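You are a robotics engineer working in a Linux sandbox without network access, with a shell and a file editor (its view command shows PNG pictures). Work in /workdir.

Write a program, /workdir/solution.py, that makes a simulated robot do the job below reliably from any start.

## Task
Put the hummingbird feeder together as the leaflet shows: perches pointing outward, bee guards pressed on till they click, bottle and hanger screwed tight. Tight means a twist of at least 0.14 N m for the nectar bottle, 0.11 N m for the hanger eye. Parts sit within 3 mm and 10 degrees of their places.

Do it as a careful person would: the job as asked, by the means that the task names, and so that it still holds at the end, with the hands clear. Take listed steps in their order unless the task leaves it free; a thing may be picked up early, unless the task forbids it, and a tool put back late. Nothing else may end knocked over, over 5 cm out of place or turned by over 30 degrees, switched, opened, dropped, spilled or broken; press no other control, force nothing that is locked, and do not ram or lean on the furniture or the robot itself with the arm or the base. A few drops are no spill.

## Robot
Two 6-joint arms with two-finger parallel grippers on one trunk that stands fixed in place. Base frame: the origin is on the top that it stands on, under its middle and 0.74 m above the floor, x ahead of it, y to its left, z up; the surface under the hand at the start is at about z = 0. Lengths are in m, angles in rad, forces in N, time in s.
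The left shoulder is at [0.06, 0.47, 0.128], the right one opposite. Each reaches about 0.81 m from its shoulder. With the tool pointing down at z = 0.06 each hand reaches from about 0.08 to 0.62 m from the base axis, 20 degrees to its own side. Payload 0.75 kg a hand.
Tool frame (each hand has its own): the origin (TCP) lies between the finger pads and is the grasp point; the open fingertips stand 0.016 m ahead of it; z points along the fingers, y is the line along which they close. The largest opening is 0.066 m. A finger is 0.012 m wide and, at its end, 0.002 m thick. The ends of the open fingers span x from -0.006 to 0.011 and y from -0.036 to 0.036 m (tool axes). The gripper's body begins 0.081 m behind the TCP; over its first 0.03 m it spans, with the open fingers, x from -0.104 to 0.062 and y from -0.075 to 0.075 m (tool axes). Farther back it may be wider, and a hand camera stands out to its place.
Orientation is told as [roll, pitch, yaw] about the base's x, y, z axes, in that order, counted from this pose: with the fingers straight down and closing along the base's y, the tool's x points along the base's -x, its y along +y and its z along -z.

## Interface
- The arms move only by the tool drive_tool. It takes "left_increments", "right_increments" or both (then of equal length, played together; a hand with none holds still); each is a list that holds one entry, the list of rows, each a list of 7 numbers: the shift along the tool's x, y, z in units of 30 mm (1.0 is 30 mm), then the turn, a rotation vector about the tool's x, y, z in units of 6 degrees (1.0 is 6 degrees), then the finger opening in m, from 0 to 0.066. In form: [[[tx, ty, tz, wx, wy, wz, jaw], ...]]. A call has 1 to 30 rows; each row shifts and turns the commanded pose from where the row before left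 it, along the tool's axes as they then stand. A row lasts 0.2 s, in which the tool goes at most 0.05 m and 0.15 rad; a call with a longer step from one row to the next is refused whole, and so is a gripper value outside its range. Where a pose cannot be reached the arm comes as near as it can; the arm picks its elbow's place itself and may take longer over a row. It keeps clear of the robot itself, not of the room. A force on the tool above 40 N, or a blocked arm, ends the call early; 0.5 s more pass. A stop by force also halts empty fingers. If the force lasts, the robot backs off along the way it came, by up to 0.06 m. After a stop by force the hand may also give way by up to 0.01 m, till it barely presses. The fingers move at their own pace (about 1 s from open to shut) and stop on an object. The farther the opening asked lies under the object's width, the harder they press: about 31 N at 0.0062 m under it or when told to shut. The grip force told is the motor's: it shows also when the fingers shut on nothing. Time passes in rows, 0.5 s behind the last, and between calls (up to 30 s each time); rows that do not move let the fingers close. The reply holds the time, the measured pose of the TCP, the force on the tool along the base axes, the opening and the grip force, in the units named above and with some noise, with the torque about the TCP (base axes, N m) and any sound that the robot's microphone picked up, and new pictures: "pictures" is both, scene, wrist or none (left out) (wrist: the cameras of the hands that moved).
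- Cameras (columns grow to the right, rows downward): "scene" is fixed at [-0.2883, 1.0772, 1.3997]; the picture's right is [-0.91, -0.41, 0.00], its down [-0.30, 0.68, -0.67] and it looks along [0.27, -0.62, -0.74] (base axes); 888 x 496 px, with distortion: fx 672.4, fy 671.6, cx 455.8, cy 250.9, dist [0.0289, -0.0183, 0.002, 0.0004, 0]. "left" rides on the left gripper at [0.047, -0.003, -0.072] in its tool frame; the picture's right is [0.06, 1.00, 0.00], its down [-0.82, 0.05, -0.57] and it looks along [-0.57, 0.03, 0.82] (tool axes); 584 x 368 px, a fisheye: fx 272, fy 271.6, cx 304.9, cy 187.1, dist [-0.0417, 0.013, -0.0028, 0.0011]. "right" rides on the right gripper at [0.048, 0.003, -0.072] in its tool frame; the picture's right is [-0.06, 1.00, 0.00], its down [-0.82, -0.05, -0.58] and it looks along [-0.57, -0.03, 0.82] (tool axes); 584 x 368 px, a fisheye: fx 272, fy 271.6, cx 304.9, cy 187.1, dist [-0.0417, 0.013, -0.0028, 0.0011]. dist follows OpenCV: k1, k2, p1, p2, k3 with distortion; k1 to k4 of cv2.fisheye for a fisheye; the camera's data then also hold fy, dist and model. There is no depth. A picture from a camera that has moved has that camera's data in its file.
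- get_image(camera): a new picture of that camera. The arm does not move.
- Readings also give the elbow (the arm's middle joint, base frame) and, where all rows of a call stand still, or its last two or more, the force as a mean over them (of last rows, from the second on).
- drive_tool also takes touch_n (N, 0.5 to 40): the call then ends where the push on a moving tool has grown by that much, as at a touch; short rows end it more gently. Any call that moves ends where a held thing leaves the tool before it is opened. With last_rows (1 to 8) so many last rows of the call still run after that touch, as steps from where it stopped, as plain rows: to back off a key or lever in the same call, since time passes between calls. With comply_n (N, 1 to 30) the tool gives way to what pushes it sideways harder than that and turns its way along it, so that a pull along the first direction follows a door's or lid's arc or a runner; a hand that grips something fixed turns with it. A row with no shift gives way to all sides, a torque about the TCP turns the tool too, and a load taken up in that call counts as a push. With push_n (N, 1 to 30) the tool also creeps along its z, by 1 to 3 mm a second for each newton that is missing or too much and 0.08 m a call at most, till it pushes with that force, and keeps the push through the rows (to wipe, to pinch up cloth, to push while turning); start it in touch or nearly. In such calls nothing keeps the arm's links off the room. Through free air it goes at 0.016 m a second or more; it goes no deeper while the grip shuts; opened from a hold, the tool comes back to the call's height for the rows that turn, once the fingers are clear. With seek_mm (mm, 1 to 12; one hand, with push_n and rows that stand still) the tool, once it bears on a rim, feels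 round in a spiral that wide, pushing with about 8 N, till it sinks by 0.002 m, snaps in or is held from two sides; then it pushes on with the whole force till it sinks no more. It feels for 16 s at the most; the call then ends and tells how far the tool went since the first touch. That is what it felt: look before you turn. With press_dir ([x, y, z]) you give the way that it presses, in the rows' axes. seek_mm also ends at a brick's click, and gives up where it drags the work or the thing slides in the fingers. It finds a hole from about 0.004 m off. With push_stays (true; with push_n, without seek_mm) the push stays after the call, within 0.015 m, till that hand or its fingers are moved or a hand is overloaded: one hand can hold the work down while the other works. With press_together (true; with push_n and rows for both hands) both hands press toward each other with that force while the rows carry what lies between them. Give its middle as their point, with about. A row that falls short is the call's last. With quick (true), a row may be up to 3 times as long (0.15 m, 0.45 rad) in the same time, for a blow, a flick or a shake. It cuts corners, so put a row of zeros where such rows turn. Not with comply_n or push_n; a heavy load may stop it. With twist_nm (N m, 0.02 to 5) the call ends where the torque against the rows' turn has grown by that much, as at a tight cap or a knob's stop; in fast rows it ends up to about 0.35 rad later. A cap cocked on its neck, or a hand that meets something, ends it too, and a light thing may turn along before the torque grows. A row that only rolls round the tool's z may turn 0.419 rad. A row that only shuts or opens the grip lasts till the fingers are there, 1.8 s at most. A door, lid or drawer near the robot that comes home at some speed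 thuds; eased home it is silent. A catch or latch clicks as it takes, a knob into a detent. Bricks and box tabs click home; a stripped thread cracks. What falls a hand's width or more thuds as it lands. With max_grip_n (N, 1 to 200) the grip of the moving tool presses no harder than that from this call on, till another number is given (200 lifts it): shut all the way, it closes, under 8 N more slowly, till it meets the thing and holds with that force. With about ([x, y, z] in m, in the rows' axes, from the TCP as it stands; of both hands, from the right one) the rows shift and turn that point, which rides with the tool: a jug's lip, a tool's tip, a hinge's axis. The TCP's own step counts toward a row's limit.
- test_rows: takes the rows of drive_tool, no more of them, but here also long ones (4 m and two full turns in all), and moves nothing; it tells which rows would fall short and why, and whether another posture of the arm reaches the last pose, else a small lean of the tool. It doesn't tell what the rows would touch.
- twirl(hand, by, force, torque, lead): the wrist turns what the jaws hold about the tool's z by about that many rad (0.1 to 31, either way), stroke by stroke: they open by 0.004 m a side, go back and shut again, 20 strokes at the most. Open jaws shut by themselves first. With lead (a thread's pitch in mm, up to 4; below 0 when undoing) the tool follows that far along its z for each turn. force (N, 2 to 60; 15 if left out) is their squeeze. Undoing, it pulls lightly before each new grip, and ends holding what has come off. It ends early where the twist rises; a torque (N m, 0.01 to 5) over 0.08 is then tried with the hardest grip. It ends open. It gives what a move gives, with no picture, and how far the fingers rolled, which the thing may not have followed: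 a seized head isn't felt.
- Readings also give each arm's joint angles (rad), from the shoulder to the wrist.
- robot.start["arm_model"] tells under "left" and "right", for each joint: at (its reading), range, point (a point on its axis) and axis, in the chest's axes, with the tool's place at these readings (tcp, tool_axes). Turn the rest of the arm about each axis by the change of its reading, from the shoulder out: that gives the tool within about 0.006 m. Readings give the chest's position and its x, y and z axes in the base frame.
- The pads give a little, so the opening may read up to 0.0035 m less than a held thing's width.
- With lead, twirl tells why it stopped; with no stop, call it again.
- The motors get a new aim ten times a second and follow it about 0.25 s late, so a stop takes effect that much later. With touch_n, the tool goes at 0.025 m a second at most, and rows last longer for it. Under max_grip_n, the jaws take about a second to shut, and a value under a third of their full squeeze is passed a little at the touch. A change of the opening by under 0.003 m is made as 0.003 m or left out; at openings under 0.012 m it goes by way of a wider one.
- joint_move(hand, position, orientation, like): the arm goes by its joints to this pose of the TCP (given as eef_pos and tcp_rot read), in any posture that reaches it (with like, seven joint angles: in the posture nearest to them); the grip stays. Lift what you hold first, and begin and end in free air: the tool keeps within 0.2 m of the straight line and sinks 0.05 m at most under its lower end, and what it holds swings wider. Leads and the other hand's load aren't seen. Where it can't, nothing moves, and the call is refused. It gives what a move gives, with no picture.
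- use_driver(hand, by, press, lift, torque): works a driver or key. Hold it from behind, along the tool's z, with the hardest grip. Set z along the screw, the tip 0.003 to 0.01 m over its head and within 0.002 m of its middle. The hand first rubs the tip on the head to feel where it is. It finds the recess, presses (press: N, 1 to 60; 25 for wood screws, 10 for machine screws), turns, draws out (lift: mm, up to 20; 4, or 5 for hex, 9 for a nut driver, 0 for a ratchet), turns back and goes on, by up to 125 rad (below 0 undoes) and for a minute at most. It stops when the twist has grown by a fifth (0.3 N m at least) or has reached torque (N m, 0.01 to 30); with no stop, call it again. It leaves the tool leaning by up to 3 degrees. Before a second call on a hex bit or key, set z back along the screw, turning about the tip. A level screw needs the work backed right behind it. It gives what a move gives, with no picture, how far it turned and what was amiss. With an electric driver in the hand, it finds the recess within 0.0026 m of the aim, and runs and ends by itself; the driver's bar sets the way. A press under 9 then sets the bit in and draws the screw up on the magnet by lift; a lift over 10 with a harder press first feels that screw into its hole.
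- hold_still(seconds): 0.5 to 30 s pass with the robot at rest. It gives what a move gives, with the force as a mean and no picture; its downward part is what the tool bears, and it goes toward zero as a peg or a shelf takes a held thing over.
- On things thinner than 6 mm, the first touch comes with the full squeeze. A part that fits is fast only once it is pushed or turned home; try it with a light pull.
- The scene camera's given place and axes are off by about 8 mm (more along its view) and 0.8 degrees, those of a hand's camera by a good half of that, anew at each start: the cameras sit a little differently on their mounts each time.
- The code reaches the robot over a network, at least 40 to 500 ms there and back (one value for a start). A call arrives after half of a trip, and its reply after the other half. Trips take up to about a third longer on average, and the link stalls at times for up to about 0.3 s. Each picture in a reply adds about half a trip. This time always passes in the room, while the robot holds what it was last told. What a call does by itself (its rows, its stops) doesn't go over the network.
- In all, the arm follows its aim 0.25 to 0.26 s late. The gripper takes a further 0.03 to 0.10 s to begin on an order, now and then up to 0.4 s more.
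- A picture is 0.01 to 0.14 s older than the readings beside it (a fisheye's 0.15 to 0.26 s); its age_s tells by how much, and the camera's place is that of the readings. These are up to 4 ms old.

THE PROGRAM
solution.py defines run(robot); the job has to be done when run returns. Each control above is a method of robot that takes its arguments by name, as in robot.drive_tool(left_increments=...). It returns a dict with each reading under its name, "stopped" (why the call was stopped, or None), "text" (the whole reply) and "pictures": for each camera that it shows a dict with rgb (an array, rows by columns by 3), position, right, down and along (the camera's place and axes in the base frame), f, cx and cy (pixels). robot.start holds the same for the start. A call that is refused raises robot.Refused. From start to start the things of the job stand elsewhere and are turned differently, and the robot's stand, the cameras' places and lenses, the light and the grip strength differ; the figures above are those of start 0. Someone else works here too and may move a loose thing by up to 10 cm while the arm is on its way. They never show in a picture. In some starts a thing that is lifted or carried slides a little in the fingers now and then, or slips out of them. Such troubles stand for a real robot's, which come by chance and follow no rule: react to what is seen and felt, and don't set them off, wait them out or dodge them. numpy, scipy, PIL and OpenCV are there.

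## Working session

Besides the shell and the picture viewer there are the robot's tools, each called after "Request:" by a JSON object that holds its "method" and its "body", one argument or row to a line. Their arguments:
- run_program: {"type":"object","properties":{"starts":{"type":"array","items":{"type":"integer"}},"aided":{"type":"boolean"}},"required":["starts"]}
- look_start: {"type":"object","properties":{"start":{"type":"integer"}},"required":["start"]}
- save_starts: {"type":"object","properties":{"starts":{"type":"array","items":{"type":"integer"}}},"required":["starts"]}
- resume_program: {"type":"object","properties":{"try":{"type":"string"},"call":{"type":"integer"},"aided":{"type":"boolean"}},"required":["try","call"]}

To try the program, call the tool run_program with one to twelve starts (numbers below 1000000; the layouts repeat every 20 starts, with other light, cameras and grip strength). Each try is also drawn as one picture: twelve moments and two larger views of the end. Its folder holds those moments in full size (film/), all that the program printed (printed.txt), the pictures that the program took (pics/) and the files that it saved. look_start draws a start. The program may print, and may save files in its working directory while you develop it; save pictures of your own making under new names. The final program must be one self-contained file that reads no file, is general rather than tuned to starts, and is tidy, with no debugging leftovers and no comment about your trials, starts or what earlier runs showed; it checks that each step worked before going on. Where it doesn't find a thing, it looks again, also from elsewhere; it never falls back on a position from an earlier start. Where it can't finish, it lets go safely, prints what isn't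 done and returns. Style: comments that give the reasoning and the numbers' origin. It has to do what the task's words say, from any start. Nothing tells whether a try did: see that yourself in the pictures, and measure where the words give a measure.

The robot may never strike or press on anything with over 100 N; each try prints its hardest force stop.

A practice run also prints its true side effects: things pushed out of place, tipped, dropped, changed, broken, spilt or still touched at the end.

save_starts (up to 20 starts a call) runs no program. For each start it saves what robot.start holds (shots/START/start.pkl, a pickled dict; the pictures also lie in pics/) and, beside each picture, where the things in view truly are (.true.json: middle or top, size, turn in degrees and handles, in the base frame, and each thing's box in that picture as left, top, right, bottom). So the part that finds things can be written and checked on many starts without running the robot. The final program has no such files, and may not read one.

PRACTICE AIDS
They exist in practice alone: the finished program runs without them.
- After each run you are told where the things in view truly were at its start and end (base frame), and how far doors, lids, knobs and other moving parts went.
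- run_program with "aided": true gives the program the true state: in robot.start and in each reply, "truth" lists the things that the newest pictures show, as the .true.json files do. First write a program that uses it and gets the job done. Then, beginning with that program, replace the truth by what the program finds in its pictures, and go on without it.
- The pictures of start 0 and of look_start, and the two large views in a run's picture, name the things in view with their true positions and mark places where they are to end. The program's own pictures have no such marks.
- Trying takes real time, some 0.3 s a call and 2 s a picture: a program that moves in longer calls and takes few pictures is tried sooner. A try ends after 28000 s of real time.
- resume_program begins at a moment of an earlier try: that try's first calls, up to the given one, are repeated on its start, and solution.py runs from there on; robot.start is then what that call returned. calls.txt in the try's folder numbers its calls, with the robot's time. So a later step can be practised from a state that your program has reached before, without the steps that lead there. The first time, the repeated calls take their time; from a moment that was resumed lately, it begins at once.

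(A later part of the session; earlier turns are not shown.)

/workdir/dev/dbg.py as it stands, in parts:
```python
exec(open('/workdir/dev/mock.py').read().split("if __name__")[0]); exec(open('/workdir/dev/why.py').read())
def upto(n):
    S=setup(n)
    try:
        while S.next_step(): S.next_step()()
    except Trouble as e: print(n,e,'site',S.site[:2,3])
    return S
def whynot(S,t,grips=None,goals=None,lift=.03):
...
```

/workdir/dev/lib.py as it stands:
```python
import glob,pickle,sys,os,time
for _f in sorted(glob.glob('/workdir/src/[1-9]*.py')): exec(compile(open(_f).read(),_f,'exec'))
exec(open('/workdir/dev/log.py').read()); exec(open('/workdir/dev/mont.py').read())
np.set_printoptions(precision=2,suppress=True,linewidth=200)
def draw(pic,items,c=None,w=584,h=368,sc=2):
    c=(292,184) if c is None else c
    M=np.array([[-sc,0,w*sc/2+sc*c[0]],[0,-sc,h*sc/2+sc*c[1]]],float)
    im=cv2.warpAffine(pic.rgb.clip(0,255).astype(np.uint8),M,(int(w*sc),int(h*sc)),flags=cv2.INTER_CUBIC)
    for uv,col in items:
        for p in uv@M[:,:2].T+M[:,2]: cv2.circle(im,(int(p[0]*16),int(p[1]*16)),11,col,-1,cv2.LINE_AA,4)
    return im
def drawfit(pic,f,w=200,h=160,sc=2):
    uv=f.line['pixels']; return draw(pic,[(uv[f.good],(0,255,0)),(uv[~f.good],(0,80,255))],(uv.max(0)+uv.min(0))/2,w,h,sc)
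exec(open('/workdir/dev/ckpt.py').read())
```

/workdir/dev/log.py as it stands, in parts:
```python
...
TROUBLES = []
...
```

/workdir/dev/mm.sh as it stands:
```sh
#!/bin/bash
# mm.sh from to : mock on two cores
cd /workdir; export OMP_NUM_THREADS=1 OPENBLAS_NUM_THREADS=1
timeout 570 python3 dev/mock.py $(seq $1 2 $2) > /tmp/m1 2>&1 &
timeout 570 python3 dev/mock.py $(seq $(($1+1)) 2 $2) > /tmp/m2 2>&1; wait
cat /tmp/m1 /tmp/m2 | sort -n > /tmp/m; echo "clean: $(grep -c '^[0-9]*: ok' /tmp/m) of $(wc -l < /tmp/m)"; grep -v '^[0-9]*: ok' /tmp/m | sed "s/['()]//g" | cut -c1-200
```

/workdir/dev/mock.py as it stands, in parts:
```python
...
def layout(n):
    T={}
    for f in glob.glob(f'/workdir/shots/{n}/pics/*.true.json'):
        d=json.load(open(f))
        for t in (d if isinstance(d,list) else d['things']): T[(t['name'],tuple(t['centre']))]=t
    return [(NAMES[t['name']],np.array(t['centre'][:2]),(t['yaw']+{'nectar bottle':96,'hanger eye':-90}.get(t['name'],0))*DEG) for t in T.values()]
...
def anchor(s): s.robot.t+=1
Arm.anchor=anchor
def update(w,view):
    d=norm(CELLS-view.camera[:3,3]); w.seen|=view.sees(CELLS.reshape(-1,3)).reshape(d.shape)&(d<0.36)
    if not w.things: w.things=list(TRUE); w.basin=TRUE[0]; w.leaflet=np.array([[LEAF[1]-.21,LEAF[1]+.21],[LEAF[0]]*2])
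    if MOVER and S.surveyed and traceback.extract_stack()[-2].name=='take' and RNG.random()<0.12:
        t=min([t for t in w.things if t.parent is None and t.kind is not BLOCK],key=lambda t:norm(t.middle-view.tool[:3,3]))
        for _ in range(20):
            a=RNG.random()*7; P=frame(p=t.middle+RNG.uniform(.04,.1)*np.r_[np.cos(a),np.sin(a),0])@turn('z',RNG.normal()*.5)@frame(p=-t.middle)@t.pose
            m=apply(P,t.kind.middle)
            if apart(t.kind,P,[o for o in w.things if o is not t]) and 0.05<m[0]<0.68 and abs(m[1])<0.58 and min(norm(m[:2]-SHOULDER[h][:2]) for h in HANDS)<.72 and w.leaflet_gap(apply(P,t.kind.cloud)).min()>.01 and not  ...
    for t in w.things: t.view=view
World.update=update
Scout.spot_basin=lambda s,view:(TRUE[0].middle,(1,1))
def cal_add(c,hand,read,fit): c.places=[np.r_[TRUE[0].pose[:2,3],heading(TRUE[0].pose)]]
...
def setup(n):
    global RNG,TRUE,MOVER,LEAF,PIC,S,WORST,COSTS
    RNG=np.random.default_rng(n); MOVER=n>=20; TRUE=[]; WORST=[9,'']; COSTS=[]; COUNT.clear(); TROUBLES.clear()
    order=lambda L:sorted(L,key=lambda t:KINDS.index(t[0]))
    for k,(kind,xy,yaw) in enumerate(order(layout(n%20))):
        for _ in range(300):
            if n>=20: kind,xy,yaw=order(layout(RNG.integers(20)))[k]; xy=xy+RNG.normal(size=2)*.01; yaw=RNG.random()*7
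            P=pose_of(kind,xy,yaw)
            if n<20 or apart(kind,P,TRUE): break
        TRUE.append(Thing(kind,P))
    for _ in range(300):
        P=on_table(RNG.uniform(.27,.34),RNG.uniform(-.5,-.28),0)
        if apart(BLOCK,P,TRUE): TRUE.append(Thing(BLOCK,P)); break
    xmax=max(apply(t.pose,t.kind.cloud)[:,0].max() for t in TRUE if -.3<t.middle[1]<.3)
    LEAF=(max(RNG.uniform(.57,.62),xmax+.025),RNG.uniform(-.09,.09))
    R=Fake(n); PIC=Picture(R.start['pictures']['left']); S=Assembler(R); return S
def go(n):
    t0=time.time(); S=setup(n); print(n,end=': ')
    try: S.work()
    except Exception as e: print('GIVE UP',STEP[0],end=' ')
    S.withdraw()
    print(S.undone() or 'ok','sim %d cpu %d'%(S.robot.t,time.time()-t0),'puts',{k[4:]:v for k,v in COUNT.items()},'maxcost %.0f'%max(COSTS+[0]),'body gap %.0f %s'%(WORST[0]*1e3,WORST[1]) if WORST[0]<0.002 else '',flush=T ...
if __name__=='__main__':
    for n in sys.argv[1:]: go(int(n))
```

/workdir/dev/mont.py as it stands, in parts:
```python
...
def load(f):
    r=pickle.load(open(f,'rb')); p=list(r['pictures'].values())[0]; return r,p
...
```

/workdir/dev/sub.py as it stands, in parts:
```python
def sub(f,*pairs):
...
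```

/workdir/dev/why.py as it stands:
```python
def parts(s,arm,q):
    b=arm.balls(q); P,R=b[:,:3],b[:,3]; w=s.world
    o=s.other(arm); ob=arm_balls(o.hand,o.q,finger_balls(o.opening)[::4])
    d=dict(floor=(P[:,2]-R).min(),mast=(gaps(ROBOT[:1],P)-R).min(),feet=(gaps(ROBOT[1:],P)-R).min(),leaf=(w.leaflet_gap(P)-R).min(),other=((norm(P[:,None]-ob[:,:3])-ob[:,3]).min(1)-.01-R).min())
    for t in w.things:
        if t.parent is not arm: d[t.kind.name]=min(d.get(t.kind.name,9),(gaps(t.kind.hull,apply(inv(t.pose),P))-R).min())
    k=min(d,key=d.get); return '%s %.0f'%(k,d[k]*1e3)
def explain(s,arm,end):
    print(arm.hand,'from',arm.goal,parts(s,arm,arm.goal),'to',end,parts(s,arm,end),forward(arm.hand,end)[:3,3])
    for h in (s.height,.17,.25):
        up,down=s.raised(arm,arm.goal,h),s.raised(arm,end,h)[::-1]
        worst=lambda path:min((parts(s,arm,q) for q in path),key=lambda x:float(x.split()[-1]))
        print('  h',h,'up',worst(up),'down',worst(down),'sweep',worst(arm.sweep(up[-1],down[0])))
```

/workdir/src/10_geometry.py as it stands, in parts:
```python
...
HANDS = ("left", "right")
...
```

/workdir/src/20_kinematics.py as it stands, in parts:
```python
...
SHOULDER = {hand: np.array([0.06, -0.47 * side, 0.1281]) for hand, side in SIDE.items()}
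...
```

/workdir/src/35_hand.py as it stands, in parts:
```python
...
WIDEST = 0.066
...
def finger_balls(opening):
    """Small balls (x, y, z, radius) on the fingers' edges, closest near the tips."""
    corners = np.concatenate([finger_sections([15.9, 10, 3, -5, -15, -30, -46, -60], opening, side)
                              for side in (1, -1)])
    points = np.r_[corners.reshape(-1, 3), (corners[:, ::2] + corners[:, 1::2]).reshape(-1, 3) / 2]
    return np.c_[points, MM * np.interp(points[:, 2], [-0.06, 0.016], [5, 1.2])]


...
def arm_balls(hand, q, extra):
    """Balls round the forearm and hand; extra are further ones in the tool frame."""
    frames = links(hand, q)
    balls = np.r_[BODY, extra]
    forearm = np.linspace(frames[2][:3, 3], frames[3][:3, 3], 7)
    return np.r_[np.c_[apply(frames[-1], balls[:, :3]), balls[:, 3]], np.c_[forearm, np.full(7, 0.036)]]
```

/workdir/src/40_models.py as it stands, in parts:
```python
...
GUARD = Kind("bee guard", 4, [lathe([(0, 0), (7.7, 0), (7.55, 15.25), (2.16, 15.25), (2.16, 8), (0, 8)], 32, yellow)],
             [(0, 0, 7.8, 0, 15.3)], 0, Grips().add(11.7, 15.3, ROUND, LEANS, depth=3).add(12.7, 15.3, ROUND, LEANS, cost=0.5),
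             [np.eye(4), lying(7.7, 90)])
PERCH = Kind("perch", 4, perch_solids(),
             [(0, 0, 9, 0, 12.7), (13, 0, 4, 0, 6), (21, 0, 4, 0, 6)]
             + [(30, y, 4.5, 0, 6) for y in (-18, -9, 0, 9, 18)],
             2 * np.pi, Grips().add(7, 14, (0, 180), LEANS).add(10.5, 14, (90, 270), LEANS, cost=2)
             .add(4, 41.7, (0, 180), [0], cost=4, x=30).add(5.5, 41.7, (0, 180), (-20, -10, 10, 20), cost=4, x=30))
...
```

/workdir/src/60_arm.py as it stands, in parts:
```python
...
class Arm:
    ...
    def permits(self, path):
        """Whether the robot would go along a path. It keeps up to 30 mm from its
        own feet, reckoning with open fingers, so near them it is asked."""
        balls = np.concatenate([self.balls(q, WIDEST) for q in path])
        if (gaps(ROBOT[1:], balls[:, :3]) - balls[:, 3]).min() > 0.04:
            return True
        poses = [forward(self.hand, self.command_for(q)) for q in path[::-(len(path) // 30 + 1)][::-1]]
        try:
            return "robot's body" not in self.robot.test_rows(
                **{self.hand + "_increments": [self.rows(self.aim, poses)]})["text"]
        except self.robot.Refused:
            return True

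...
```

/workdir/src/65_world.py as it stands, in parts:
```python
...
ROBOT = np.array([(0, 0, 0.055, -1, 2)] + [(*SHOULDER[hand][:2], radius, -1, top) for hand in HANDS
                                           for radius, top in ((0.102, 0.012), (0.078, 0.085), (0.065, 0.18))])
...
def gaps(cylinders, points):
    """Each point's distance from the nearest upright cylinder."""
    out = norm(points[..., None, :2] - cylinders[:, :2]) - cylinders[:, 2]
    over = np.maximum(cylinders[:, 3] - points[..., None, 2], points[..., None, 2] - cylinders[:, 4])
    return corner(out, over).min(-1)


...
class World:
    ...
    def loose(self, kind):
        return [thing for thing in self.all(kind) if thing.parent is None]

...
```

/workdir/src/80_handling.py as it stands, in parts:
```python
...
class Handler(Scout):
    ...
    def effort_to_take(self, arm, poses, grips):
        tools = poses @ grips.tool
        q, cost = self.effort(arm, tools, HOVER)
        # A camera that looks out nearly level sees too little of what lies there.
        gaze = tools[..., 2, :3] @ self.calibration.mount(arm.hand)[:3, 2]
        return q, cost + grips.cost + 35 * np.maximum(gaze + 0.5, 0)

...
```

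```bash
cd /workdir && cat src/40_models.py; cat dev/log.py dev/ckpt.py dev/story.py dev/sub.py
```

```text
# ---------------------------------------------------------------------------
# The parts. Their sizes, in mm, were measured by fitting these shapes to
# close pictures. Each part's origin is the middle of its underside as it
# sits in the feeder, with z upward; a perch points along its x.
# ---------------------------------------------------------------------------

SPOKES = [turn("z", k * np.pi / 2) for k in range(4)]
PORT, PORT_TOP = 46 * MM, 40 * MM
PEG, PEG_TOP = 79 * MM, 17.2 * MM
COLLAR_TOP = 46 * MM
CAP_TOP, STUD_TOP = 130 * MM, 163.7 * MM       # on the bottle, from its mouth


def basin_solids():
    solids = [lathe([(0, 0), (53, 0), (57, 3), (60, 7), (63, 11), (65.7, 15), (66.6, 19), (66.4, 22.5),
                     (65.2, 25.5), (63.9, 28), (19.45, 28), (19.45, 46), (16.55, 46), (16.55, 24.7),
                     (0, 24.7)], 64, red)]
    for spoke in SPOKES:
        solids += [
            lathe([(5.5, 28.01), (4.55, 28.01), (4.55, 38.8), (3, 40), (1.85, 40), (1.85, 28), (0, 28)],
                  16, red, spoke @ shift(PORT)),
            lathe([(3.9, 4.51), (2.9, 4.51), (2.9, 15.1), (1.9, 17.2), (0, 17.2)], 4, red, spoke @ shift(PEG)),
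            lathe([(0, 0), (1, 0), (1, 4.5), (0, 4.5)], 4, red, spoke @ shift(63.9 * MM), (23.9, 7.8))]
    return solids


def flower_solids():
    angle = np.arange(48) * np.pi / 24
    off = wrap(angle, np.pi / 3)

    def ring(tip, notch, z):
        """Six round petals with these radii at their tips and between them."""
        middle = (tip ** 2 - notch ** 2) / (2 * tip - np.sqrt(3) * notch)
        radius = middle * np.cos(off) + np.sqrt((tip - middle) ** 2 - (middle * np.sin(off)) ** 2)
        return np.c_[radius * np.cos(angle), radius * np.sin(angle), np.full(48, z)] * MM

    return [skin(np.array([ring(*size) for size in (
        (5.05, 5.05, 0), (15.8, 12.6, 0), (17.3, 14.1, 10.2), (16.3, 12.5, 10.2),
        (7.4, 7.4, 5.2), (5.05, 5.05, 5.2), (5.05, 5.05, 0))]), white)]


def perch_solids():
    return [lathe([(3.3, 0), (7, 0), (7, 12.5), (3.3, 12.5), (3.3, 0)], 4, red),
            lathe([(0, 5), (3.1, 5), (3.1, 30), (0, 30)], 12, red, shift(z=2.7 * MM) @ turn("y", np.pi / 2)),
            lathe([(0, -20.85), (1.9, -20.85), (3.05, -19.7), (3.05, 19.7), (1.9, 20.85), (0, 20.85)],
                  12, red, shift(30.05 * MM, 0, 2.7 * MM) @ turn("x", np.pi / 2))]


def bottle_solids():
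    return [lathe([(0, 125), (27.9, 125), (28.3, 112), (28.4, 126.3), (24.6, 130), (0, 130)], 48, red),
            lathe([(0, 130), (2.8, 130), (2.8, 163.7), (0, 163.7)], 12, any_colour),
            lathe([(0, 0), (13.2, 0), (13.2, 17.2), (16.8, 23.2), (21.5, 29.2), (24, 35.2), (25.7, 43.2),
                   (25.7, 124), (0, 124)], 36, white)]


def eye_solids():
    angle = np.arange(13) * np.pi / 6
    return [lathe([(0, 8), (4.2, 8), (4.2, 0), (10.55, 0), (7.7, 14.8), (0, 14.8)], 32, black),
            lathe(np.c_[13.05 + 3.05 * np.cos(angle), 3.05 * np.sin(angle)], 36, black,
                  shift(z=26.6 * MM) @ turn("x", np.pi / 2))]


class Grips:
    """Ways to hold a part: the tool's pose in the part's frame, the width
    between the fingers there, and a cost for the second-best ways."""

    def __init__(self, centred=False):
        """centred: the part is to lie on the hand's roll axis, for screwing."""
        self.tool, self.width, self.cost = np.zeros((0, 4, 4)), np.zeros(0), np.zeros(0)
        self.pinch = FINGERTIP * [0.25 if centred else 1, 1, 1]
        self.within = np.array([0.8 if centred else 1.8, 2.5, 1.8]) * MM

    def add(self, height, width, yaws, tilts, depth=2.5, cost=0.0, x=0):
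        """Fingers across the part at that height and x, their ends depth past
        it; the hand leans by each of the tilts (degrees) from above."""
        tool = [shift(x * MM, 0, height * MM) @ turn("z", yaw * DEG) @ turn("y", tilt * DEG) @ DOWN
                @ frame(p=[0, 0, depth * MM] - self.pinch) for yaw in yaws for tilt in tilts]
        self.tool = np.r_[self.tool, tool]
        self.width = np.r_[self.width, np.full(len(tool), width * MM)]
        self.cost = np.r_[self.cost, np.full(len(tool), cost)]
        return self


class Kind:
    """One sort of part. hull lists upright cylinders (x, y, radius, bottom,
    top) that enclose it, period is the turn about z after which it looks the
    same (0: any), and rests are the poses in which it can lie on the table,
    the usual one first."""

    def __init__(self, name, count, solids, hull, period, grips=None, rests=(np.eye(4),)):
        self.name, self.count, self.period, self.grips, self.rests = name, count, period, grips, rests
        self.mesh, self.colour = Mesh(solids), solids[0][3]
        self.close = self       # what of it is fitted from close by
        self.hull = np.array(hull, float) * MM
        self.cloud, self.cloud_solid = self.mesh.scatter(400)
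        self.middle = (self.mesh.vertices.min(0) + self.mesh.vertices.max(0)) / 2
        self.radius = norm(self.mesh.vertices - self.middle).max()
        # How far a guess of its pose on the table may be off (base axes). The
        # height is left somewhat free, as the calibration is not perfect.
        round_ = period == 0 and rests[0][2, 2] > 0.9
        self.spread = np.r_[8 * MM, 8 * MM, 2 * MM, 0.008, 0.008, 0.001 if round_ and len(rests) == 1 else 0.3]
        self.share = 0.57       # of its outline that a true fit finds at the least


def lying(height, tilt, spin=0):
    """A rest with the origin at that height (mm) and z tilted toward x (degrees)."""
    return shift(z=height * MM) @ turn("y", tilt * DEG) @ turn("z", spin * DEG)


LEANS = range(-50, 51, 10)
ROUND = range(0, 360, 15)

BASIN = Kind("basin", 1, basin_solids(),
             [(0, 0, 66.6, 0, 25), (0, 0, 64.5, 25, 28), (0, 0, 19.5, 28, 46)]
             + [(*(spoke[:2, 0] * r), radius, low, high) for spoke in SPOKES
                for r, radius, low, high in ((46, 4.6, 28, 40), (79, 4.1, 4.5, 17.2), (79, 11.5, 0, 4.5))],
             np.pi / 2, Grips().add(41, 38.9, ROUND, LEANS, depth=4))
FLOWER = Kind("flower", 4, flower_solids(), [(0, 0, 17.3, 0, 10.2)], np.pi / 3,
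              Grips().add(5, 32, range(0, 360, 60), LEANS).add(6.5, 32, range(0, 360, 60), LEANS, cost=0.3))
GUARD = Kind("bee guard", 4, [lathe([(0, 0), (7.7, 0), (7.55, 15.25), (2.16, 15.25), (2.16, 8), (0, 8)], 32, yellow)],
             [(0, 0, 7.8, 0, 15.3)], 0, Grips().add(11.7, 15.3, ROUND, LEANS, depth=3).add(12.7, 15.3, ROUND, LEANS, cost=0.5),
             [np.eye(4), lying(7.7, 90)])
PERCH = Kind("perch", 4, perch_solids(),
             [(0, 0, 9, 0, 12.7), (13, 0, 4, 0, 6), (21, 0, 4, 0, 6)]
             + [(30, y, 4.5, 0, 6) for y in (-18, -9, 0, 9, 18)],
             2 * np.pi, Grips().add(7, 14, (0, 180), LEANS).add(10.5, 14, (90, 270), LEANS, cost=2)
             .add(4, 41.7, (0, 180), [0], cost=4, x=30).add(5.5, 41.7, (0, 180), (-20, -10, 10, 20), cost=4, x=30))
BOTTLE = Kind("nectar bottle", 1, bottle_solids(),
              [(0, 0, 29, 30, 130), (0, 0, 23, 18, 30), (0, 0, 16, 0, 18), (0, 0, 3, 130, 164)], 0,
              Grips().add(88, 55.4, ROUND, [*range(-65, 66, 5), -105, -90, -75, 75, 90, 105], depth=10),
              [lying(25.3, 88.5)])
MOAT = Kind("ant moat", 1, [lathe([(3.4, 0), (24.1, 0), (27.4, 20.2), (24.3, 20.2), (22.4, 4.4), (8.1, 4.4),
                                   (8.1, 24.3), (3.4, 24.3), (3.4, 0)], 48, green)],
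            [(0, 0, 27.4, 0, 20.2), (0, 0, 8.1, 20.2, 24.3)], 0, Grips().add(14, 54, ROUND, LEANS))
EYE = Kind("hanger eye", 1, eye_solids(),
           [(0, 0, 10.6, 0, 14.8)] + [(x, 0, 4.5, 14, 40) for x in (-12, -4, 4, 12)], np.pi,
           Grips().add(26.6, 32.2, (90, 270), range(-160, 161, 5), depth=1.5),
           [lying(10.4, 100, 90), np.eye(4)])
BLOCK = Kind("drying block", 1, [lathe([(14, 0), (36, 0), (36, 21), (14, 21), (14, 0)], 48, any_colour)],
             [(0, 0, 36, 0, 21)], 0)
# The bottle may lie with its neck on the block, 5 degrees out of level. Its
# glass shows a faint outline, and only against the table; from close by, cap
# and stud must do.
BOTTLE.spread[2:5], BOTTLE.share = (3 * MM, 0.05, 0.05), 0.47
BOTTLE.close = Kind("cap", 1, bottle_solids()[:2] + [lathe([(0, 95), (27.5, 95), (27.5, 124), (0, 124)], 48)], [], 0)
BY_CAP = Grips(centred=True).add(121, 56.8, ROUND, [0], depth=4)
BY_NUT = Grips(centred=True).add(4, 19.6, (0, 180), [0], depth=0)
BY_RING = Grips(centred=True).add(16.3, 6.1, (0, 180), [0], depth=0)       # like a wing nut
ON_TOP = Grips().add(15.25, 0, ROUND, [0], depth=0)        # the fingertips on a guard
KINDS = (BASIN, BOTTLE, MOAT, PERCH, FLOWER, GUARD, EYE, BLOCK)


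import pickle, os, time
np.set_printoptions(precision=3, suppress=True, linewidth=220)
LOG = open("log.txt", "a") if os.getcwd() != "/workdir" else None
CALLS = [0]
def log(*a, end="\n"):
    print(*a, end=end, file=LOG, flush=True)
def now(s): return max(a.reply["time_s"] for a in s.arms)
def extra_text(reply):
    keys = ("time_s", "left_", "right_", "chest", "left joints", "right joints")
    return " | ".join(l for l in reply["text"].split("\n") if not l.startswith(keys))[:400]
def count_call(arm, control):
    CALLS[0] += 1
    t = extra_text(arm.reply)
    if t and "picture" not in t[:12]: log("   text:", now_of(arm), t)
def snap(name, view, fits=()):
    pic = view.picture; M = np.array([[-2, 0, 584 * 2], [0, -2, 368 * 2]], float)
    im = cv2.warpAffine(pic.rgb.clip(0, 255).astype(np.uint8), M, (584 * 2, 368 * 2), flags=cv2.INTER_CUBIC)
    for f in fits:
        if hasattr(f, "line"):
            for p, g in zip(f.line["pixels"] @ M[:, :2].T + M[:, 2], f.good):
                cv2.circle(im, (int(p[0] * 16), int(p[1] * 16)), 11, (0, 255, 0) if g else (0, 80, 255), -1, cv2.LINE_AA, 4)
    SNAPS[0] += 1; LAST[:] = [view]
    os.makedirs("snaps", exist_ok=True)
    if view.picture.rgb is not None: cv2.imwrite(f"snaps/{SNAPS[0]:03d}_{name.replace(' ', '')}.jpg", im[..., ::-1], [1, 88])
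    return SNAPS[0]
SNAPS = [0]
def now_of(arm): return arm.reply["time_s"]
LAST = []
def tr(arm, name):
    return " ".join("(%.0f %.0f %.0f %.0f)" % (*np.array(t["centre"]) * 1e3, t["yaw"]) for t in arm.reply.get("truth", []) if name in t["name"])

def truth_of(arm, thing, pose):
    m = apply(pose, thing.kind.middle); T = [t for t in arm.reply.get("truth", []) if thing.kind.name in t["name"]]
    if not T: return ""
    t = min(T, key=lambda t: norm(np.array(t["centre"]) - m))
    return "TRUE d %s tilt %.0f/%.0f" % (((np.array(t["centre"]) - m) * 1e3).round(), t["tilt"], np.degrees(np.arccos(min(pose[2, 2], 1))))
TROUBLES = []

def dump(tag, view, **more):
    with open("dumps.pkl", "ab") as f:
        pickle.dump(dict(tag=tag, call=CALLS[0], snap=SNAPS[0], hand=view.hand, read=view.read, opening=view.opening, errors=dict(view.calibration.errors), seat=view.calibration.seat, **more), f)

import traceback
def save(s, name, say=True):
    T = s.world.things
    state = dict(site=getattr(s, "site", None), errors=s.calibration.errors, seat=s.calibration.seat, places=s.calibration.places, views=s.calibration.views,
                 things=[(t.kind.name, t.parent.hand if isinstance(t.parent, Arm) else (T.index(t.parent) if t.parent in T else None), t.local, t.fast) for t in T], world=(s.world.bare, s.world.paper, s.world.leaflet),
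                 arms=[dict(jaw=a.jaw, goal=a.goal, aim=a.aim, way=a.way, bias=a.bias, push=a.push) for a in s.arms], calls=CALLS[0],
                 flags=dict(surveyed=s.surveyed, ready=s.ready, inspected=s.inspected, attempt=s.attempt + name.startswith("t"), height=s.height), lost=s.world.lost_at,
                 running={k.name: v for k, v in s.running.items()},
                 replies=[{k: v for k, v in a.reply.items() if k != "pictures"} for a in s.arms])
    if LAST:
        v = LAST[0]; state["view"] = dict(hand=v.hand, read=v.read, picture={k: x for k, x in v.picture.__dict__.items() if k != "masks"} | dict(rgb=v.picture.rgb.astype(np.float16)), opening=v.opening)
    pickle.dump(state, open(name + ".pkl", "wb"))
    log("SAVED", name, now(s))
    if say: print(name, "t=", max(a.reply["time_s"] for a in s.arms), end="; ")
def restore(robot, path):
    D = pickle.load(open(path, "rb"))
    s = Assembler.__new__(Assembler); s.robot = robot; s.site = D["site"]; s.attempt = 0; s.height = 0.075; s.last = np.array([.3, 0, 0])
    c = s.calibration = Calibration.__new__(Calibration); c.errors, c.seat, c.places, c.views = D["errors"], D["seat"], D["places"], D["views"]
    s.arms = [Arm(robot, h, c) for h in HANDS]
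    for a, d in zip(s.arms, D["arms"]): a.__dict__.update(d)
    w = s.world = World(s.arms); w.bare, w.paper, w.leaflet = D["world"]
    if w.leaflet.ndim == 1: k = w.leaflet < w.leaflet.min() + .08; w.leaflet = np.array([CELLS[0, k, 1][2:-2], w.leaflet[k][2:-2]])
    kinds = {k.name: k for k in KINDS}
    w.things = [Thing(kinds[t[0]], t[2]) for t in D["things"]]
    for t, (n, p, T, *fast) in zip(w.things, D["things"]):
        t.fast = fast[0] if fast else True
        if p in HANDS: t.parent = s.arms[HANDS.index(p)]; t.parent.held = t
        elif p is True: t.parent = w.all(BASIN)[0]
        elif p is not None and p is not False: t.parent = w.things[p]
    if "flags" not in D:
        for t in w.things: t.fast = t.parent is not None
    s.__dict__.update(D.get("flags", dict(surveyed=True, ready=True, inspected=False))); w.lost_at = D.get("lost")
    s.running = {k: D.get("running", {}).get(k.name, []) for k in THREADS}
    w.basin = (w.all(BASIN) or [None])[0]
    CALLS[0] = D["calls"]
    return s
def offline(path):
    D = pickle.load(open(path, "rb"))
    class R: pass
    r = R(); r.start = {}
    if "replies" in D:
        for h, rep in zip(HANDS, D["replies"]): r.start.update({k: v for k, v in rep.items() if k.startswith(h)})
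    else:
        for h, a in zip(HANDS, D["arms"]): r.start.update({h + "_joint angles": np.insert(a["goal"] - D["errors"][h][:6], 2, 0), h + "_opening": a["jaw"], h + "_grip_force": 0})
    s = restore(r, path)
    if "view" in D:
        v = s.view = View.__new__(View); d = D["view"]; v.hand, v.read, v.calibration, v.opening, v.fingers = d["hand"], d["read"], s.calibration, d["opening"], fingers_mesh(d["opening"])
        v.picture = Picture.__new__(Picture); v.picture.__dict__.update(d["picture"], masks={}); v.picture.rgb = v.picture.rgb.astype(np.float32)
    return s
import re,sys,glob
for d in sorted(glob.glob('/workdir/runs/%s*'%sys.argv[1])):
    out=[]
    for l in open(d+'/log.txt'):
        w=l.split()
        if l.startswith('STEP'): out.append(w[1].replace('add_','').replace('tighten_','T').replace('press_','P').replace('set_up_','')[:2])
        elif l.startswith('TROUBLE'): out.append('[!%s]'%l[8:].strip()[-60:])
        elif 'BLOCKED' in l: out.append('x')
        elif 'SLID' in l: out.append('~')
        elif l.startswith('gone'): out.append('(gone %s)'%w[1])
        elif 'heard' in l and 'snap' not in l: out.append('{%s}'%l.split('heard:')[1].strip()[:20])
        elif l.startswith('  reached') and float(w[1])>0: out.append(w[1])
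        elif l.startswith('SAVED'): t=w[-1]
    print(d.split('start')[-1],' '.join(out),t)
def sub(f,*pairs):
    import glob
    p=f if f.startswith('/') else glob.glob('/workdir/src/'+f+'*')[0]; s=open(p).read()
    for a,b in zip(pairs[::2],pairs[1::2]):
        if isinstance(a,tuple):
            i=s.index(a[0]); j=s.index(a[1],i) if a[1] else len(s); s=s[:i]+b+s[j:]
        else:
            assert a in s,(f,a); s=s.replace(a,b)
    open(p,'w').write(s)
```

```bash
cd /workdir && python3 - <<'E'
exec(open('/workdir/dev/sub.py').read())
sub('60','It keeps up to 30 mm from its','It keeps up to 40 mm from its','balls[:, 3]).min() > 0.04:\n            return True','balls[:, 3]).min() > 0.045:\n            return True')
sub('/workdir/dev/mock.py','Arm.anchor=anchor\n','''Arm.anchor=anchor
ASKED=[0,0]
def permits(s,path):
    balls=np.concatenate([s.balls(q,WIDEST) for q in path])
    if (gaps(ROBOT[1:],balls[:,:3])-balls[:,3]).min()>0.045: return True
    ASKED[0]+=1; s.robot.t+=.4
    balls=np.concatenate([arm_balls(s.hand,q,finger_balls(WIDEST))[:-7] for q in path])
    cyl=np.array([(SHOULDER[h][0]+.0114,SHOULDER[h][1],.0786,-1,.0524) for h in HANDS])
    ok=(gaps(cyl,balls[:,:3])-.0308-balls[:,3]).min()>0
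    ASKED[1]+=not ok
    return ok
Arm.permits=permits
''',"COUNT.clear(); TROUBLES.clear()","COUNT.clear(); TROUBLES.clear(); ASKED[:]=0,0","'maxcost %.0f'%max(COSTS+[0]),","'maxcost %.0f'%max(COSTS+[0]),'asked',ASKED,")
E
dev/mm.sh 0 19; cat /tmp/m | cut -c1-200
```

```text
clean: 18 of 20
0: T689: the bee guard cannot be got at; T694: the bee guard cannot be got at; T698: the bee guard cannot be got at; T701: the bee guard cannot be got at; T704: the bee guard cannot be got at; T708: t
7: T884: the perch cannot be got at; T892: the perch cannot be got at; T899: the perch cannot be got at; T907: the perch cannot be got at; T915: the perch cannot be got at; T922: the perch cannot be g
0: T689: 'the bee guard cannot be got at'); T694: 'the bee guard cannot be got at'); T698: 'the bee guard cannot be got at'); T701: 'the bee guard cannot be got at'); T704: 'the bee guard cannot be go
1: ok sim 1193 cpu 8 puts {'up_basin': 1, 'perch': 1, 'eye': 1} maxcost 7 asked [14, 0] 
2: ok sim 1306 cpu 14 puts {'up_basin': 2, 'perch': 1, 'bottle': 1, 'eye': 2} maxcost 27 asked [11, 0] body gap 1 put_down/add_eye right floor -1 [ 1.1   0.77  1.38 -0.82  1.69  2.36][ 0.37 -0.17  0.0
3: ok sim 1194 cpu 8 puts {'up_basin': 2, 'eye': 1} maxcost 8 asked [9, 0] 
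4: ok sim 1218 cpu 9 puts {'up_basin': 2, 'eye': 2} maxcost 27 asked [2, 0] 
5: ok sim 1200 cpu 13 puts {'up_basin': 3, 'eye': 1} maxcost 7 asked [2, 0] 
6: ok sim 1206 cpu 9 puts {'up_basin': 2, 'eye': 1} maxcost 7 asked [6, 0] 
7: T884: 'the perch cannot be got at'); T892: 'the perch cannot be got at'); T899: 'the perch cannot be got at'); T907: 'the perch cannot be got at'); T915: 'the perch cannot be got at'); T922: 'the p
8: ok sim 1181 cpu 9 puts {'up_basin': 2, 'eye': 1} maxcost 7 asked [2, 0] 
9: ok sim 1335 cpu 15 puts {'up_basin': 5, 'eye': 1} maxcost 7 asked [52, 36] 
10: ok sim 1194 cpu 8 puts {'up_basin': 1, 'eye': 2} maxcost 28 asked [4, 0] 
11: ok sim 1233 cpu 8 puts {'up_basin': 1, 'eye': 2} maxcost 30 asked [5, 0] body gap 1 settle/add_flower left leaf 1 [ 0.33  0.83  0.97 -0.    1.34 -0.42][0.58 0.29 0.02]
12: ok sim 1283 cpu 10 puts {'up_basin': 2, 'perch': 1, 'bottle': 1, 'eye': 1} maxcost 10 asked [57, 44] 
13: ok sim 1269 cpu 21 puts {'up_basin': 3, 'eye': 1} maxcost 8 asked [30, 21] 
14: ok sim 1183 cpu 7 puts {'up_basin': 1, 'eye': 1} maxcost 6 asked [2, 0] 
15: ok sim 1259 cpu 14 puts {'up_basin': 3, 'eye': 1} maxcost 7 asked [1, 0] 
16: ok sim 1347 cpu 15 puts {'up_basin': 4, 'bottle': 1, 'eye': 2} maxcost 28 asked [5, 0] 
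17: ok sim 1201 cpu 8 puts {'up_basin': 1, 'eye': 2} maxcost 27 asked [5, 0] 
18: ok sim 1261 cpu 9 puts {'up_basin': 2, 'bottle': 1, 'eye': 2} maxcost 27 asked [20, 12] body gap 2 settle/add_bottle right ant moat 2 [ 0.75  0.54  1.63 -0.7   1.24 -1.02][ 0.45 -0.27  0.03]
19: ok sim 1198 cpu 8 puts {'up_basin': 3, 'eye': 1} maxcost 6 asked [0, 0] 
```

```bash
cd /workdir && cat dev/dbg.py dev/why.py; python3 - <<'E'
import sys
sys.argv=['x']
exec(open('/workdir/dev/mock.py').read().replace("if __name__=='__main__'","if 0"))
for n in (0,7):
    print(n,[(k.name,(xy*1e3).round().tolist(),round(np.degrees(y))) for k,xy,y in layout(n) if k in (GUARD,PERCH) and abs(xy[1])>.3])
E
```

```text
exec(open('/workdir/dev/mock.py').read().split("if __name__")[0]); exec(open('/workdir/dev/why.py').read())
def upto(n):
    S=setup(n)
    try:
        while S.next_step(): S.next_step()()
    except Trouble as e: print(n,e,'site',S.site[:2,3])
    return S
def whynot(S,t,grips=None,goals=None,lift=.03):
    grips=grips or t.kind.grips
    for arm in S.arms:
        picks=(t.pose if goals is None else goals[:,None])@grips.tool; picks=picks.reshape(-1,4,4); q,c=S.effort(arm,picks,HOVER if goals is None else lift); ok=np.nonzero(np.isfinite(c))[0]
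        res=collections.Counter(); arm.jaw=arm.opening=grips.width[0]+.012
        for k in ok:
            p=parts(S,arm,q[k]).rsplit(' ',1); res['ok' if float(p[1])>0 else p[0]]+=1
        if len(ok): print('  ',t.kind.name,t.middle[:2],'rest',t.rest,'head %.0f'%(np.arctan2(*t.pose[1::-1,2])/DEG if t.kind in (EYE,BOTTLE) and t.rest==0 else heading(t.pose)/DEG),arm.hand,len(ok),'%.1f'%c.min(),dict(res))
def parts(s,arm,q):
    b=arm.balls(q); P,R=b[:,:3],b[:,3]; w=s.world
    o=s.other(arm); ob=arm_balls(o.hand,o.q,finger_balls(o.opening)[::4])
    d=dict(floor=(P[:,2]-R).min(),mast=(gaps(ROBOT[:1],P)-R).min(),feet=(gaps(ROBOT[1:],P)-R).min(),leaf=(w.leaflet_gap(P)-R).min(),other=((norm(P[:,None]-ob[:,:3])-ob[:,3]).min(1)-.01-R).min())
    for t in w.things:
        if t.parent is not arm: d[t.kind.name]=min(d.get(t.kind.name,9),(gaps(t.kind.hull,apply(inv(t.pose),P))-R).min())
    k=min(d,key=d.get); return '%s %.0f'%(k,d[k]*1e3)
def explain(s,arm,end):
    print(arm.hand,'from',arm.goal,parts(s,arm,arm.goal),'to',end,parts(s,arm,end),forward(arm.hand,end)[:3,3])
    for h in (s.height,.17,.25):
        up,down=s.raised(arm,arm.goal,h),s.raised(arm,end,h)[::-1]
        worst=lambda path:min((parts(s,arm,q) for q in path),key=lambda x:float(x.split()[-1]))
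        print('  h',h,'up',worst(up),'down',worst(down),'sweep',worst(arm.sweep(up[-1],down[0])))
0 [('perch', [262.0, 356.0], -40), ('bee guard', [452.0, -322.0], -113), ('bee guard', [601.0, -303.0], -107)]
7 [('perch', [190.0, 444.0], 30), ('bee guard', [428.0, -377.0], 167)]
```

```bash
cd /workdir && python3 - <<'E'
exec(open('/workdir/dev/dbg.py').read())
S=upto(0); print(LEAF, S.world.leaflet)
for t in S.world.loose(GUARD): whynot(S,t)
S=upto(7)
for t in S.world.loose(PERCH): whynot(S,t)
print(ASKED)
E
python3 - <<'E'
import json,glob
for f in glob.glob('/workdir/shots/0/pics/*scene*.true.json'):
    d=json.load(open(f)); 
    for t in (d if isinstance(d,list) else d['things']): print(t['name'],t['centre'],t['size'],t['yaw'])
E
```

```text
0 the bee guard cannot be got at site [ 0.21 -0.01]
(np.float64(0.5785419453311501), -0.08702502560486476) [[-0.3   0.12]
 [ 0.58  0.58]]
   bee guard [ 0.6 -0.3] rest 0 head -107 right 281 0.1 {'leaf': 265, 'floor': 10, 'nectar bottle': 6}
7 the perch cannot be got at site [ 0.21 -0.01]
   perch [0.19 0.44] rest 0 head 30 left 20 1.7 {'ok': 6, 'floor': 2, 'feet': 3, 'perch': 9}
[32, 32]
feeder basin [0.195, -0.144, 0.023] [0.176, 0.176, 0.046] 163.0
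feeder flower [0.347, -0.071, 0.005] [0.033, 0.033, 0.01] -111.0
feeder perch [0.436, 0.228, 0.007] [0.04, 0.042, 0.013] -11.0
feeder flower [0.364, 0.234, 0.005] [0.033, 0.033, 0.01] -50.0
feeder perch [0.262, 0.356, 0.007] [0.04, 0.042, 0.013] -40.0
feeder flower [0.209, 0.175, 0.005] [0.033, 0.033, 0.01] 164.0
feeder perch [0.465, 0.137, 0.007] [0.04, 0.042, 0.013] -123.0
feeder flower [0.424, 0.017, 0.005] [0.033, 0.033, 0.01] -174.0
feeder perch [0.533, 0.04, 0.007] [0.04, 0.042, 0.013] -91.0
ant moat [0.484, -0.1, 0.012] [0.055, 0.055, 0.024] 99.0
bee guard [0.452, -0.322, 0.008] [0.016, 0.016, 0.015] -113.0
bee guard [0.329, -0.29, 0.008] [0.016, 0.016, 0.015] -17.0
bee guard [0.119, -0.281, 0.008] [0.016, 0.016, 0.015] -77.0
bee guard [0.601, -0.303, 0.008] [0.016, 0.016, 0.015] -107.0
nectar bottle [0.442, -0.268, 0.028] [0.058, 0.058, 0.164] -101.0
hanger eye [0.116, -0.333, 0.007] [0.033, 0.021, 0.043] 25.0
```

View /workdir/start0/pics/000_scene.png

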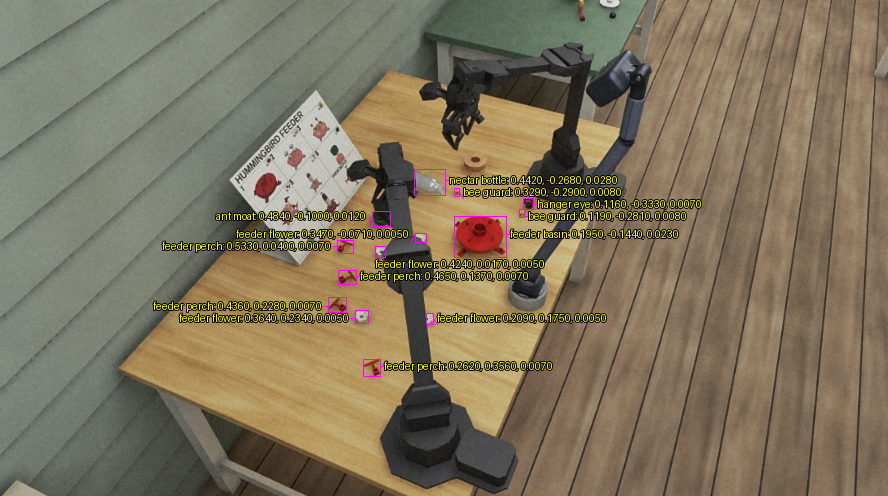

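```bash
cd /workdir && cat dev/x1.py; ls runs/025*; ls dev; python3 - <<'E'
exec(open('/workdir/dev/dbg.py').read())
S=upto(7)
t=S.world.loose(PERCH)[0]; arm=S.arms[0]; g=PERCH.grips
q,c=S.effort_to_take(arm,t.pose,g)
cyl=np.array([(SHOULDER[h][0]+.0114,SHOULDER[h][1],.0786,-1,.0524) for h in HANDS])
for k in np.nonzero(np.isfinite(c))[0]:
    arm.jaw=arm.opening=g.width[k]+.012
    b=arm_balls('left',q[k],finger_balls(WIDEST))[:-7]
    gg=gaps(cyl,b[:,:3])-.0308-b[:,3]
    print(k,g.width[k],'%.1f'%c[k],q[k].round(2),parts(S,arm,q[k]),'guard %.0f ball %d'%(gg.min()*1e3,gg.argmin()))
E
```

```text
def run(robot):
    s = Scout(robot)
    for a in s.arms: s.park(a)
    T = [t for t in robot.start["truth"]]
    import json
    NAMES = {'feeder perch': PERCH, 'hanger eye': EYE}
    arm = s.arms[0]
    out = pickle.load(open("/workdir/runs/023_start33/probe.pkl", "rb"))[:700]
    def test(arm, q, jaw):
        up = s.raised(arm, q, 0.2)[-1]
        arm.jaw = jaw
        rows = arm.rows(arm.aim, [forward(arm.hand, p) for p in list(np.linspace(arm.goal, up, 5)[1:]) + [q]])
        return robot.test_rows(**{arm.hand + "_increments": [rows]})["text"]
    bad = [o for o in out if not o[3].startswith("every")][:40]
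    print("still bad with jaw 5mm:", sum("body" in test(arm, o[1], 0.005) for o in bad), "of", len(bad))
    import re
    for hand, kind, xy, yaw in (("left", PERCH, None, None),):
        pass
    for name, hand, pose in pickle.load(open("/workdir/dev/near.pkl", "rb")):
        kind = {k.name: k for k in KINDS}[name]; arm = s.arms[HANDS.index(hand)]
        res = []
        for g, w in zip(kind.grips.tool, kind.grips.width):
            tool = pose @ g; q = inverse(hand, tool)
            if not np.isfinite(strain(q)) or abs(tool[2, 1]) > 0.17 or -tool[2, 2] < 0.42: continue
            b = arm_balls(hand, q, finger_balls(w + .012)); gap = (gaps(ROBOT, b[:, :3]) - b[:, 3]).min()
            if gap < 0: continue
            r = ""
            for lift in (0, .02, .045, .08):
                t = test(arm, inverse(hand, shift(z=lift) @ tool), w + .012); m = re.search(r"short by ([\d.]+)", t)
                r += "%d," % (float(m.group(1)) * 1e3) if m else "-,"
            res.append("%d°g%d:%s" % (np.degrees(np.arccos(-tool[2, 2])), gap * 1e3, r))
        print(name, pose[:2, 3], *res)
calls.txt
film
film.png
log.txt
pics
printed.txt
solution.py
ba.py
build.sh
bundle.py
check.py
ckpt.py
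dbg.py
e1.py
e2.py
e3.py
e4.py
geo_basin.py
kin.py
lib.py
lineup.py
log.py
mm.sh
mock.py
mont.py
near.pkl
parts0.py
sm.py
story.py
sub.py
t1.py
t10.py
t11.py
t12.py
t13.py
t14.py
t15.py
t16.py
t17.py
t18.py
t19.py
t2.py
t20.py
t21.py
t22.py
t23.py
t24.py
t25.py
t26.py
t27.py
t3.py
t4.py
t5.py
t6.py
t7.py
t8.py
t9.py
views.py
vis0.py
why.py
x0.py
x1.py
7 the perch cannot be got at site [ 0.21 -0.01]
6 0.014 3.0 [ 0.08 -0.39  2.74  0.12  0.93  0.52] floor 2 guard -34 ball 44
7 0.014 2.5 [-0.03 -0.23  2.66  0.19  1.03  0.37] floor 2 guard -30 ball 44
8 0.014 2.2 [-0.1  -0.08  2.58  0.23  1.13  0.27] floor 1 guard -25 ball 28
9 0.014 2.2 [-0.15  0.08  2.5   0.25  1.23  0.2 ] floor 1 guard -25 ball 24
10 0.014 2.5 [-0.19  0.23  2.43  0.26  1.34  0.16] floor -23 guard -25 ball 24
12 0.014 11.3 [-0.15  0.05  2.52  0.25  1.24 -2.93] floor 1 guard -25 ball 58
13 0.014 5.4 [-0.09 -0.1   2.6   0.23  1.14 -2.86] floor 1 guard -29 ball 74
14 0.014 2.7 [-0.01 -0.26  2.68  0.2   1.04 -2.76] feet -7 guard -34 ball 74
23 0.014 13.2 [ 0.68  0.04  2.51 -0.25  1.26  2.93] perch -2 guard -23 ball 25
24 0.014 7.3 [ 0.62 -0.12  2.59 -0.23  1.16  2.86] perch -1 guard -26 ball 41
25 0.014 4.7 [ 0.54 -0.27  2.67 -0.19  1.06  2.76] feet -8 guard -31 ball 41
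39 0.014 4.9 [ 0.45 -0.4   2.74 -0.12  0.95 -0.52] perch 0 guard -31 ball 75
40 0.014 4.4 [ 0.56 -0.24  2.66 -0.19  1.05 -0.37] perch -1 guard -26 ball 75
41 0.014 4.2 [ 0.63 -0.09  2.58 -0.22  1.15 -0.27] perch -1 guard -23 ball 59
42 0.014 4.2 [ 0.68  0.07  2.5  -0.24  1.25 -0.21] perch -2 guard -23 ball 59
43 0.014 4.5 [ 0.72  0.22  2.42 -0.26  1.35 -0.16] floor -20 guard -23 ball 59
48 0.0417 6.3 [-0.01 -0.28  2.67  0.11  0.91  0.44] floor 1 guard -9 ball 44
49 0.0417 5.7 [-0.1  -0.14  2.58  0.17  1.03  0.32] floor 0 guard -1 ball 44
50 0.0417 6.1 [-0.08 -0.17  2.59  0.17  1.04 -2.81] floor 0 guard -8 ball 78
51 0.0417 6.5 [ 0.   -0.31  2.68  0.11  0.92 -2.69] feet -5 guard -16 ball 78
```

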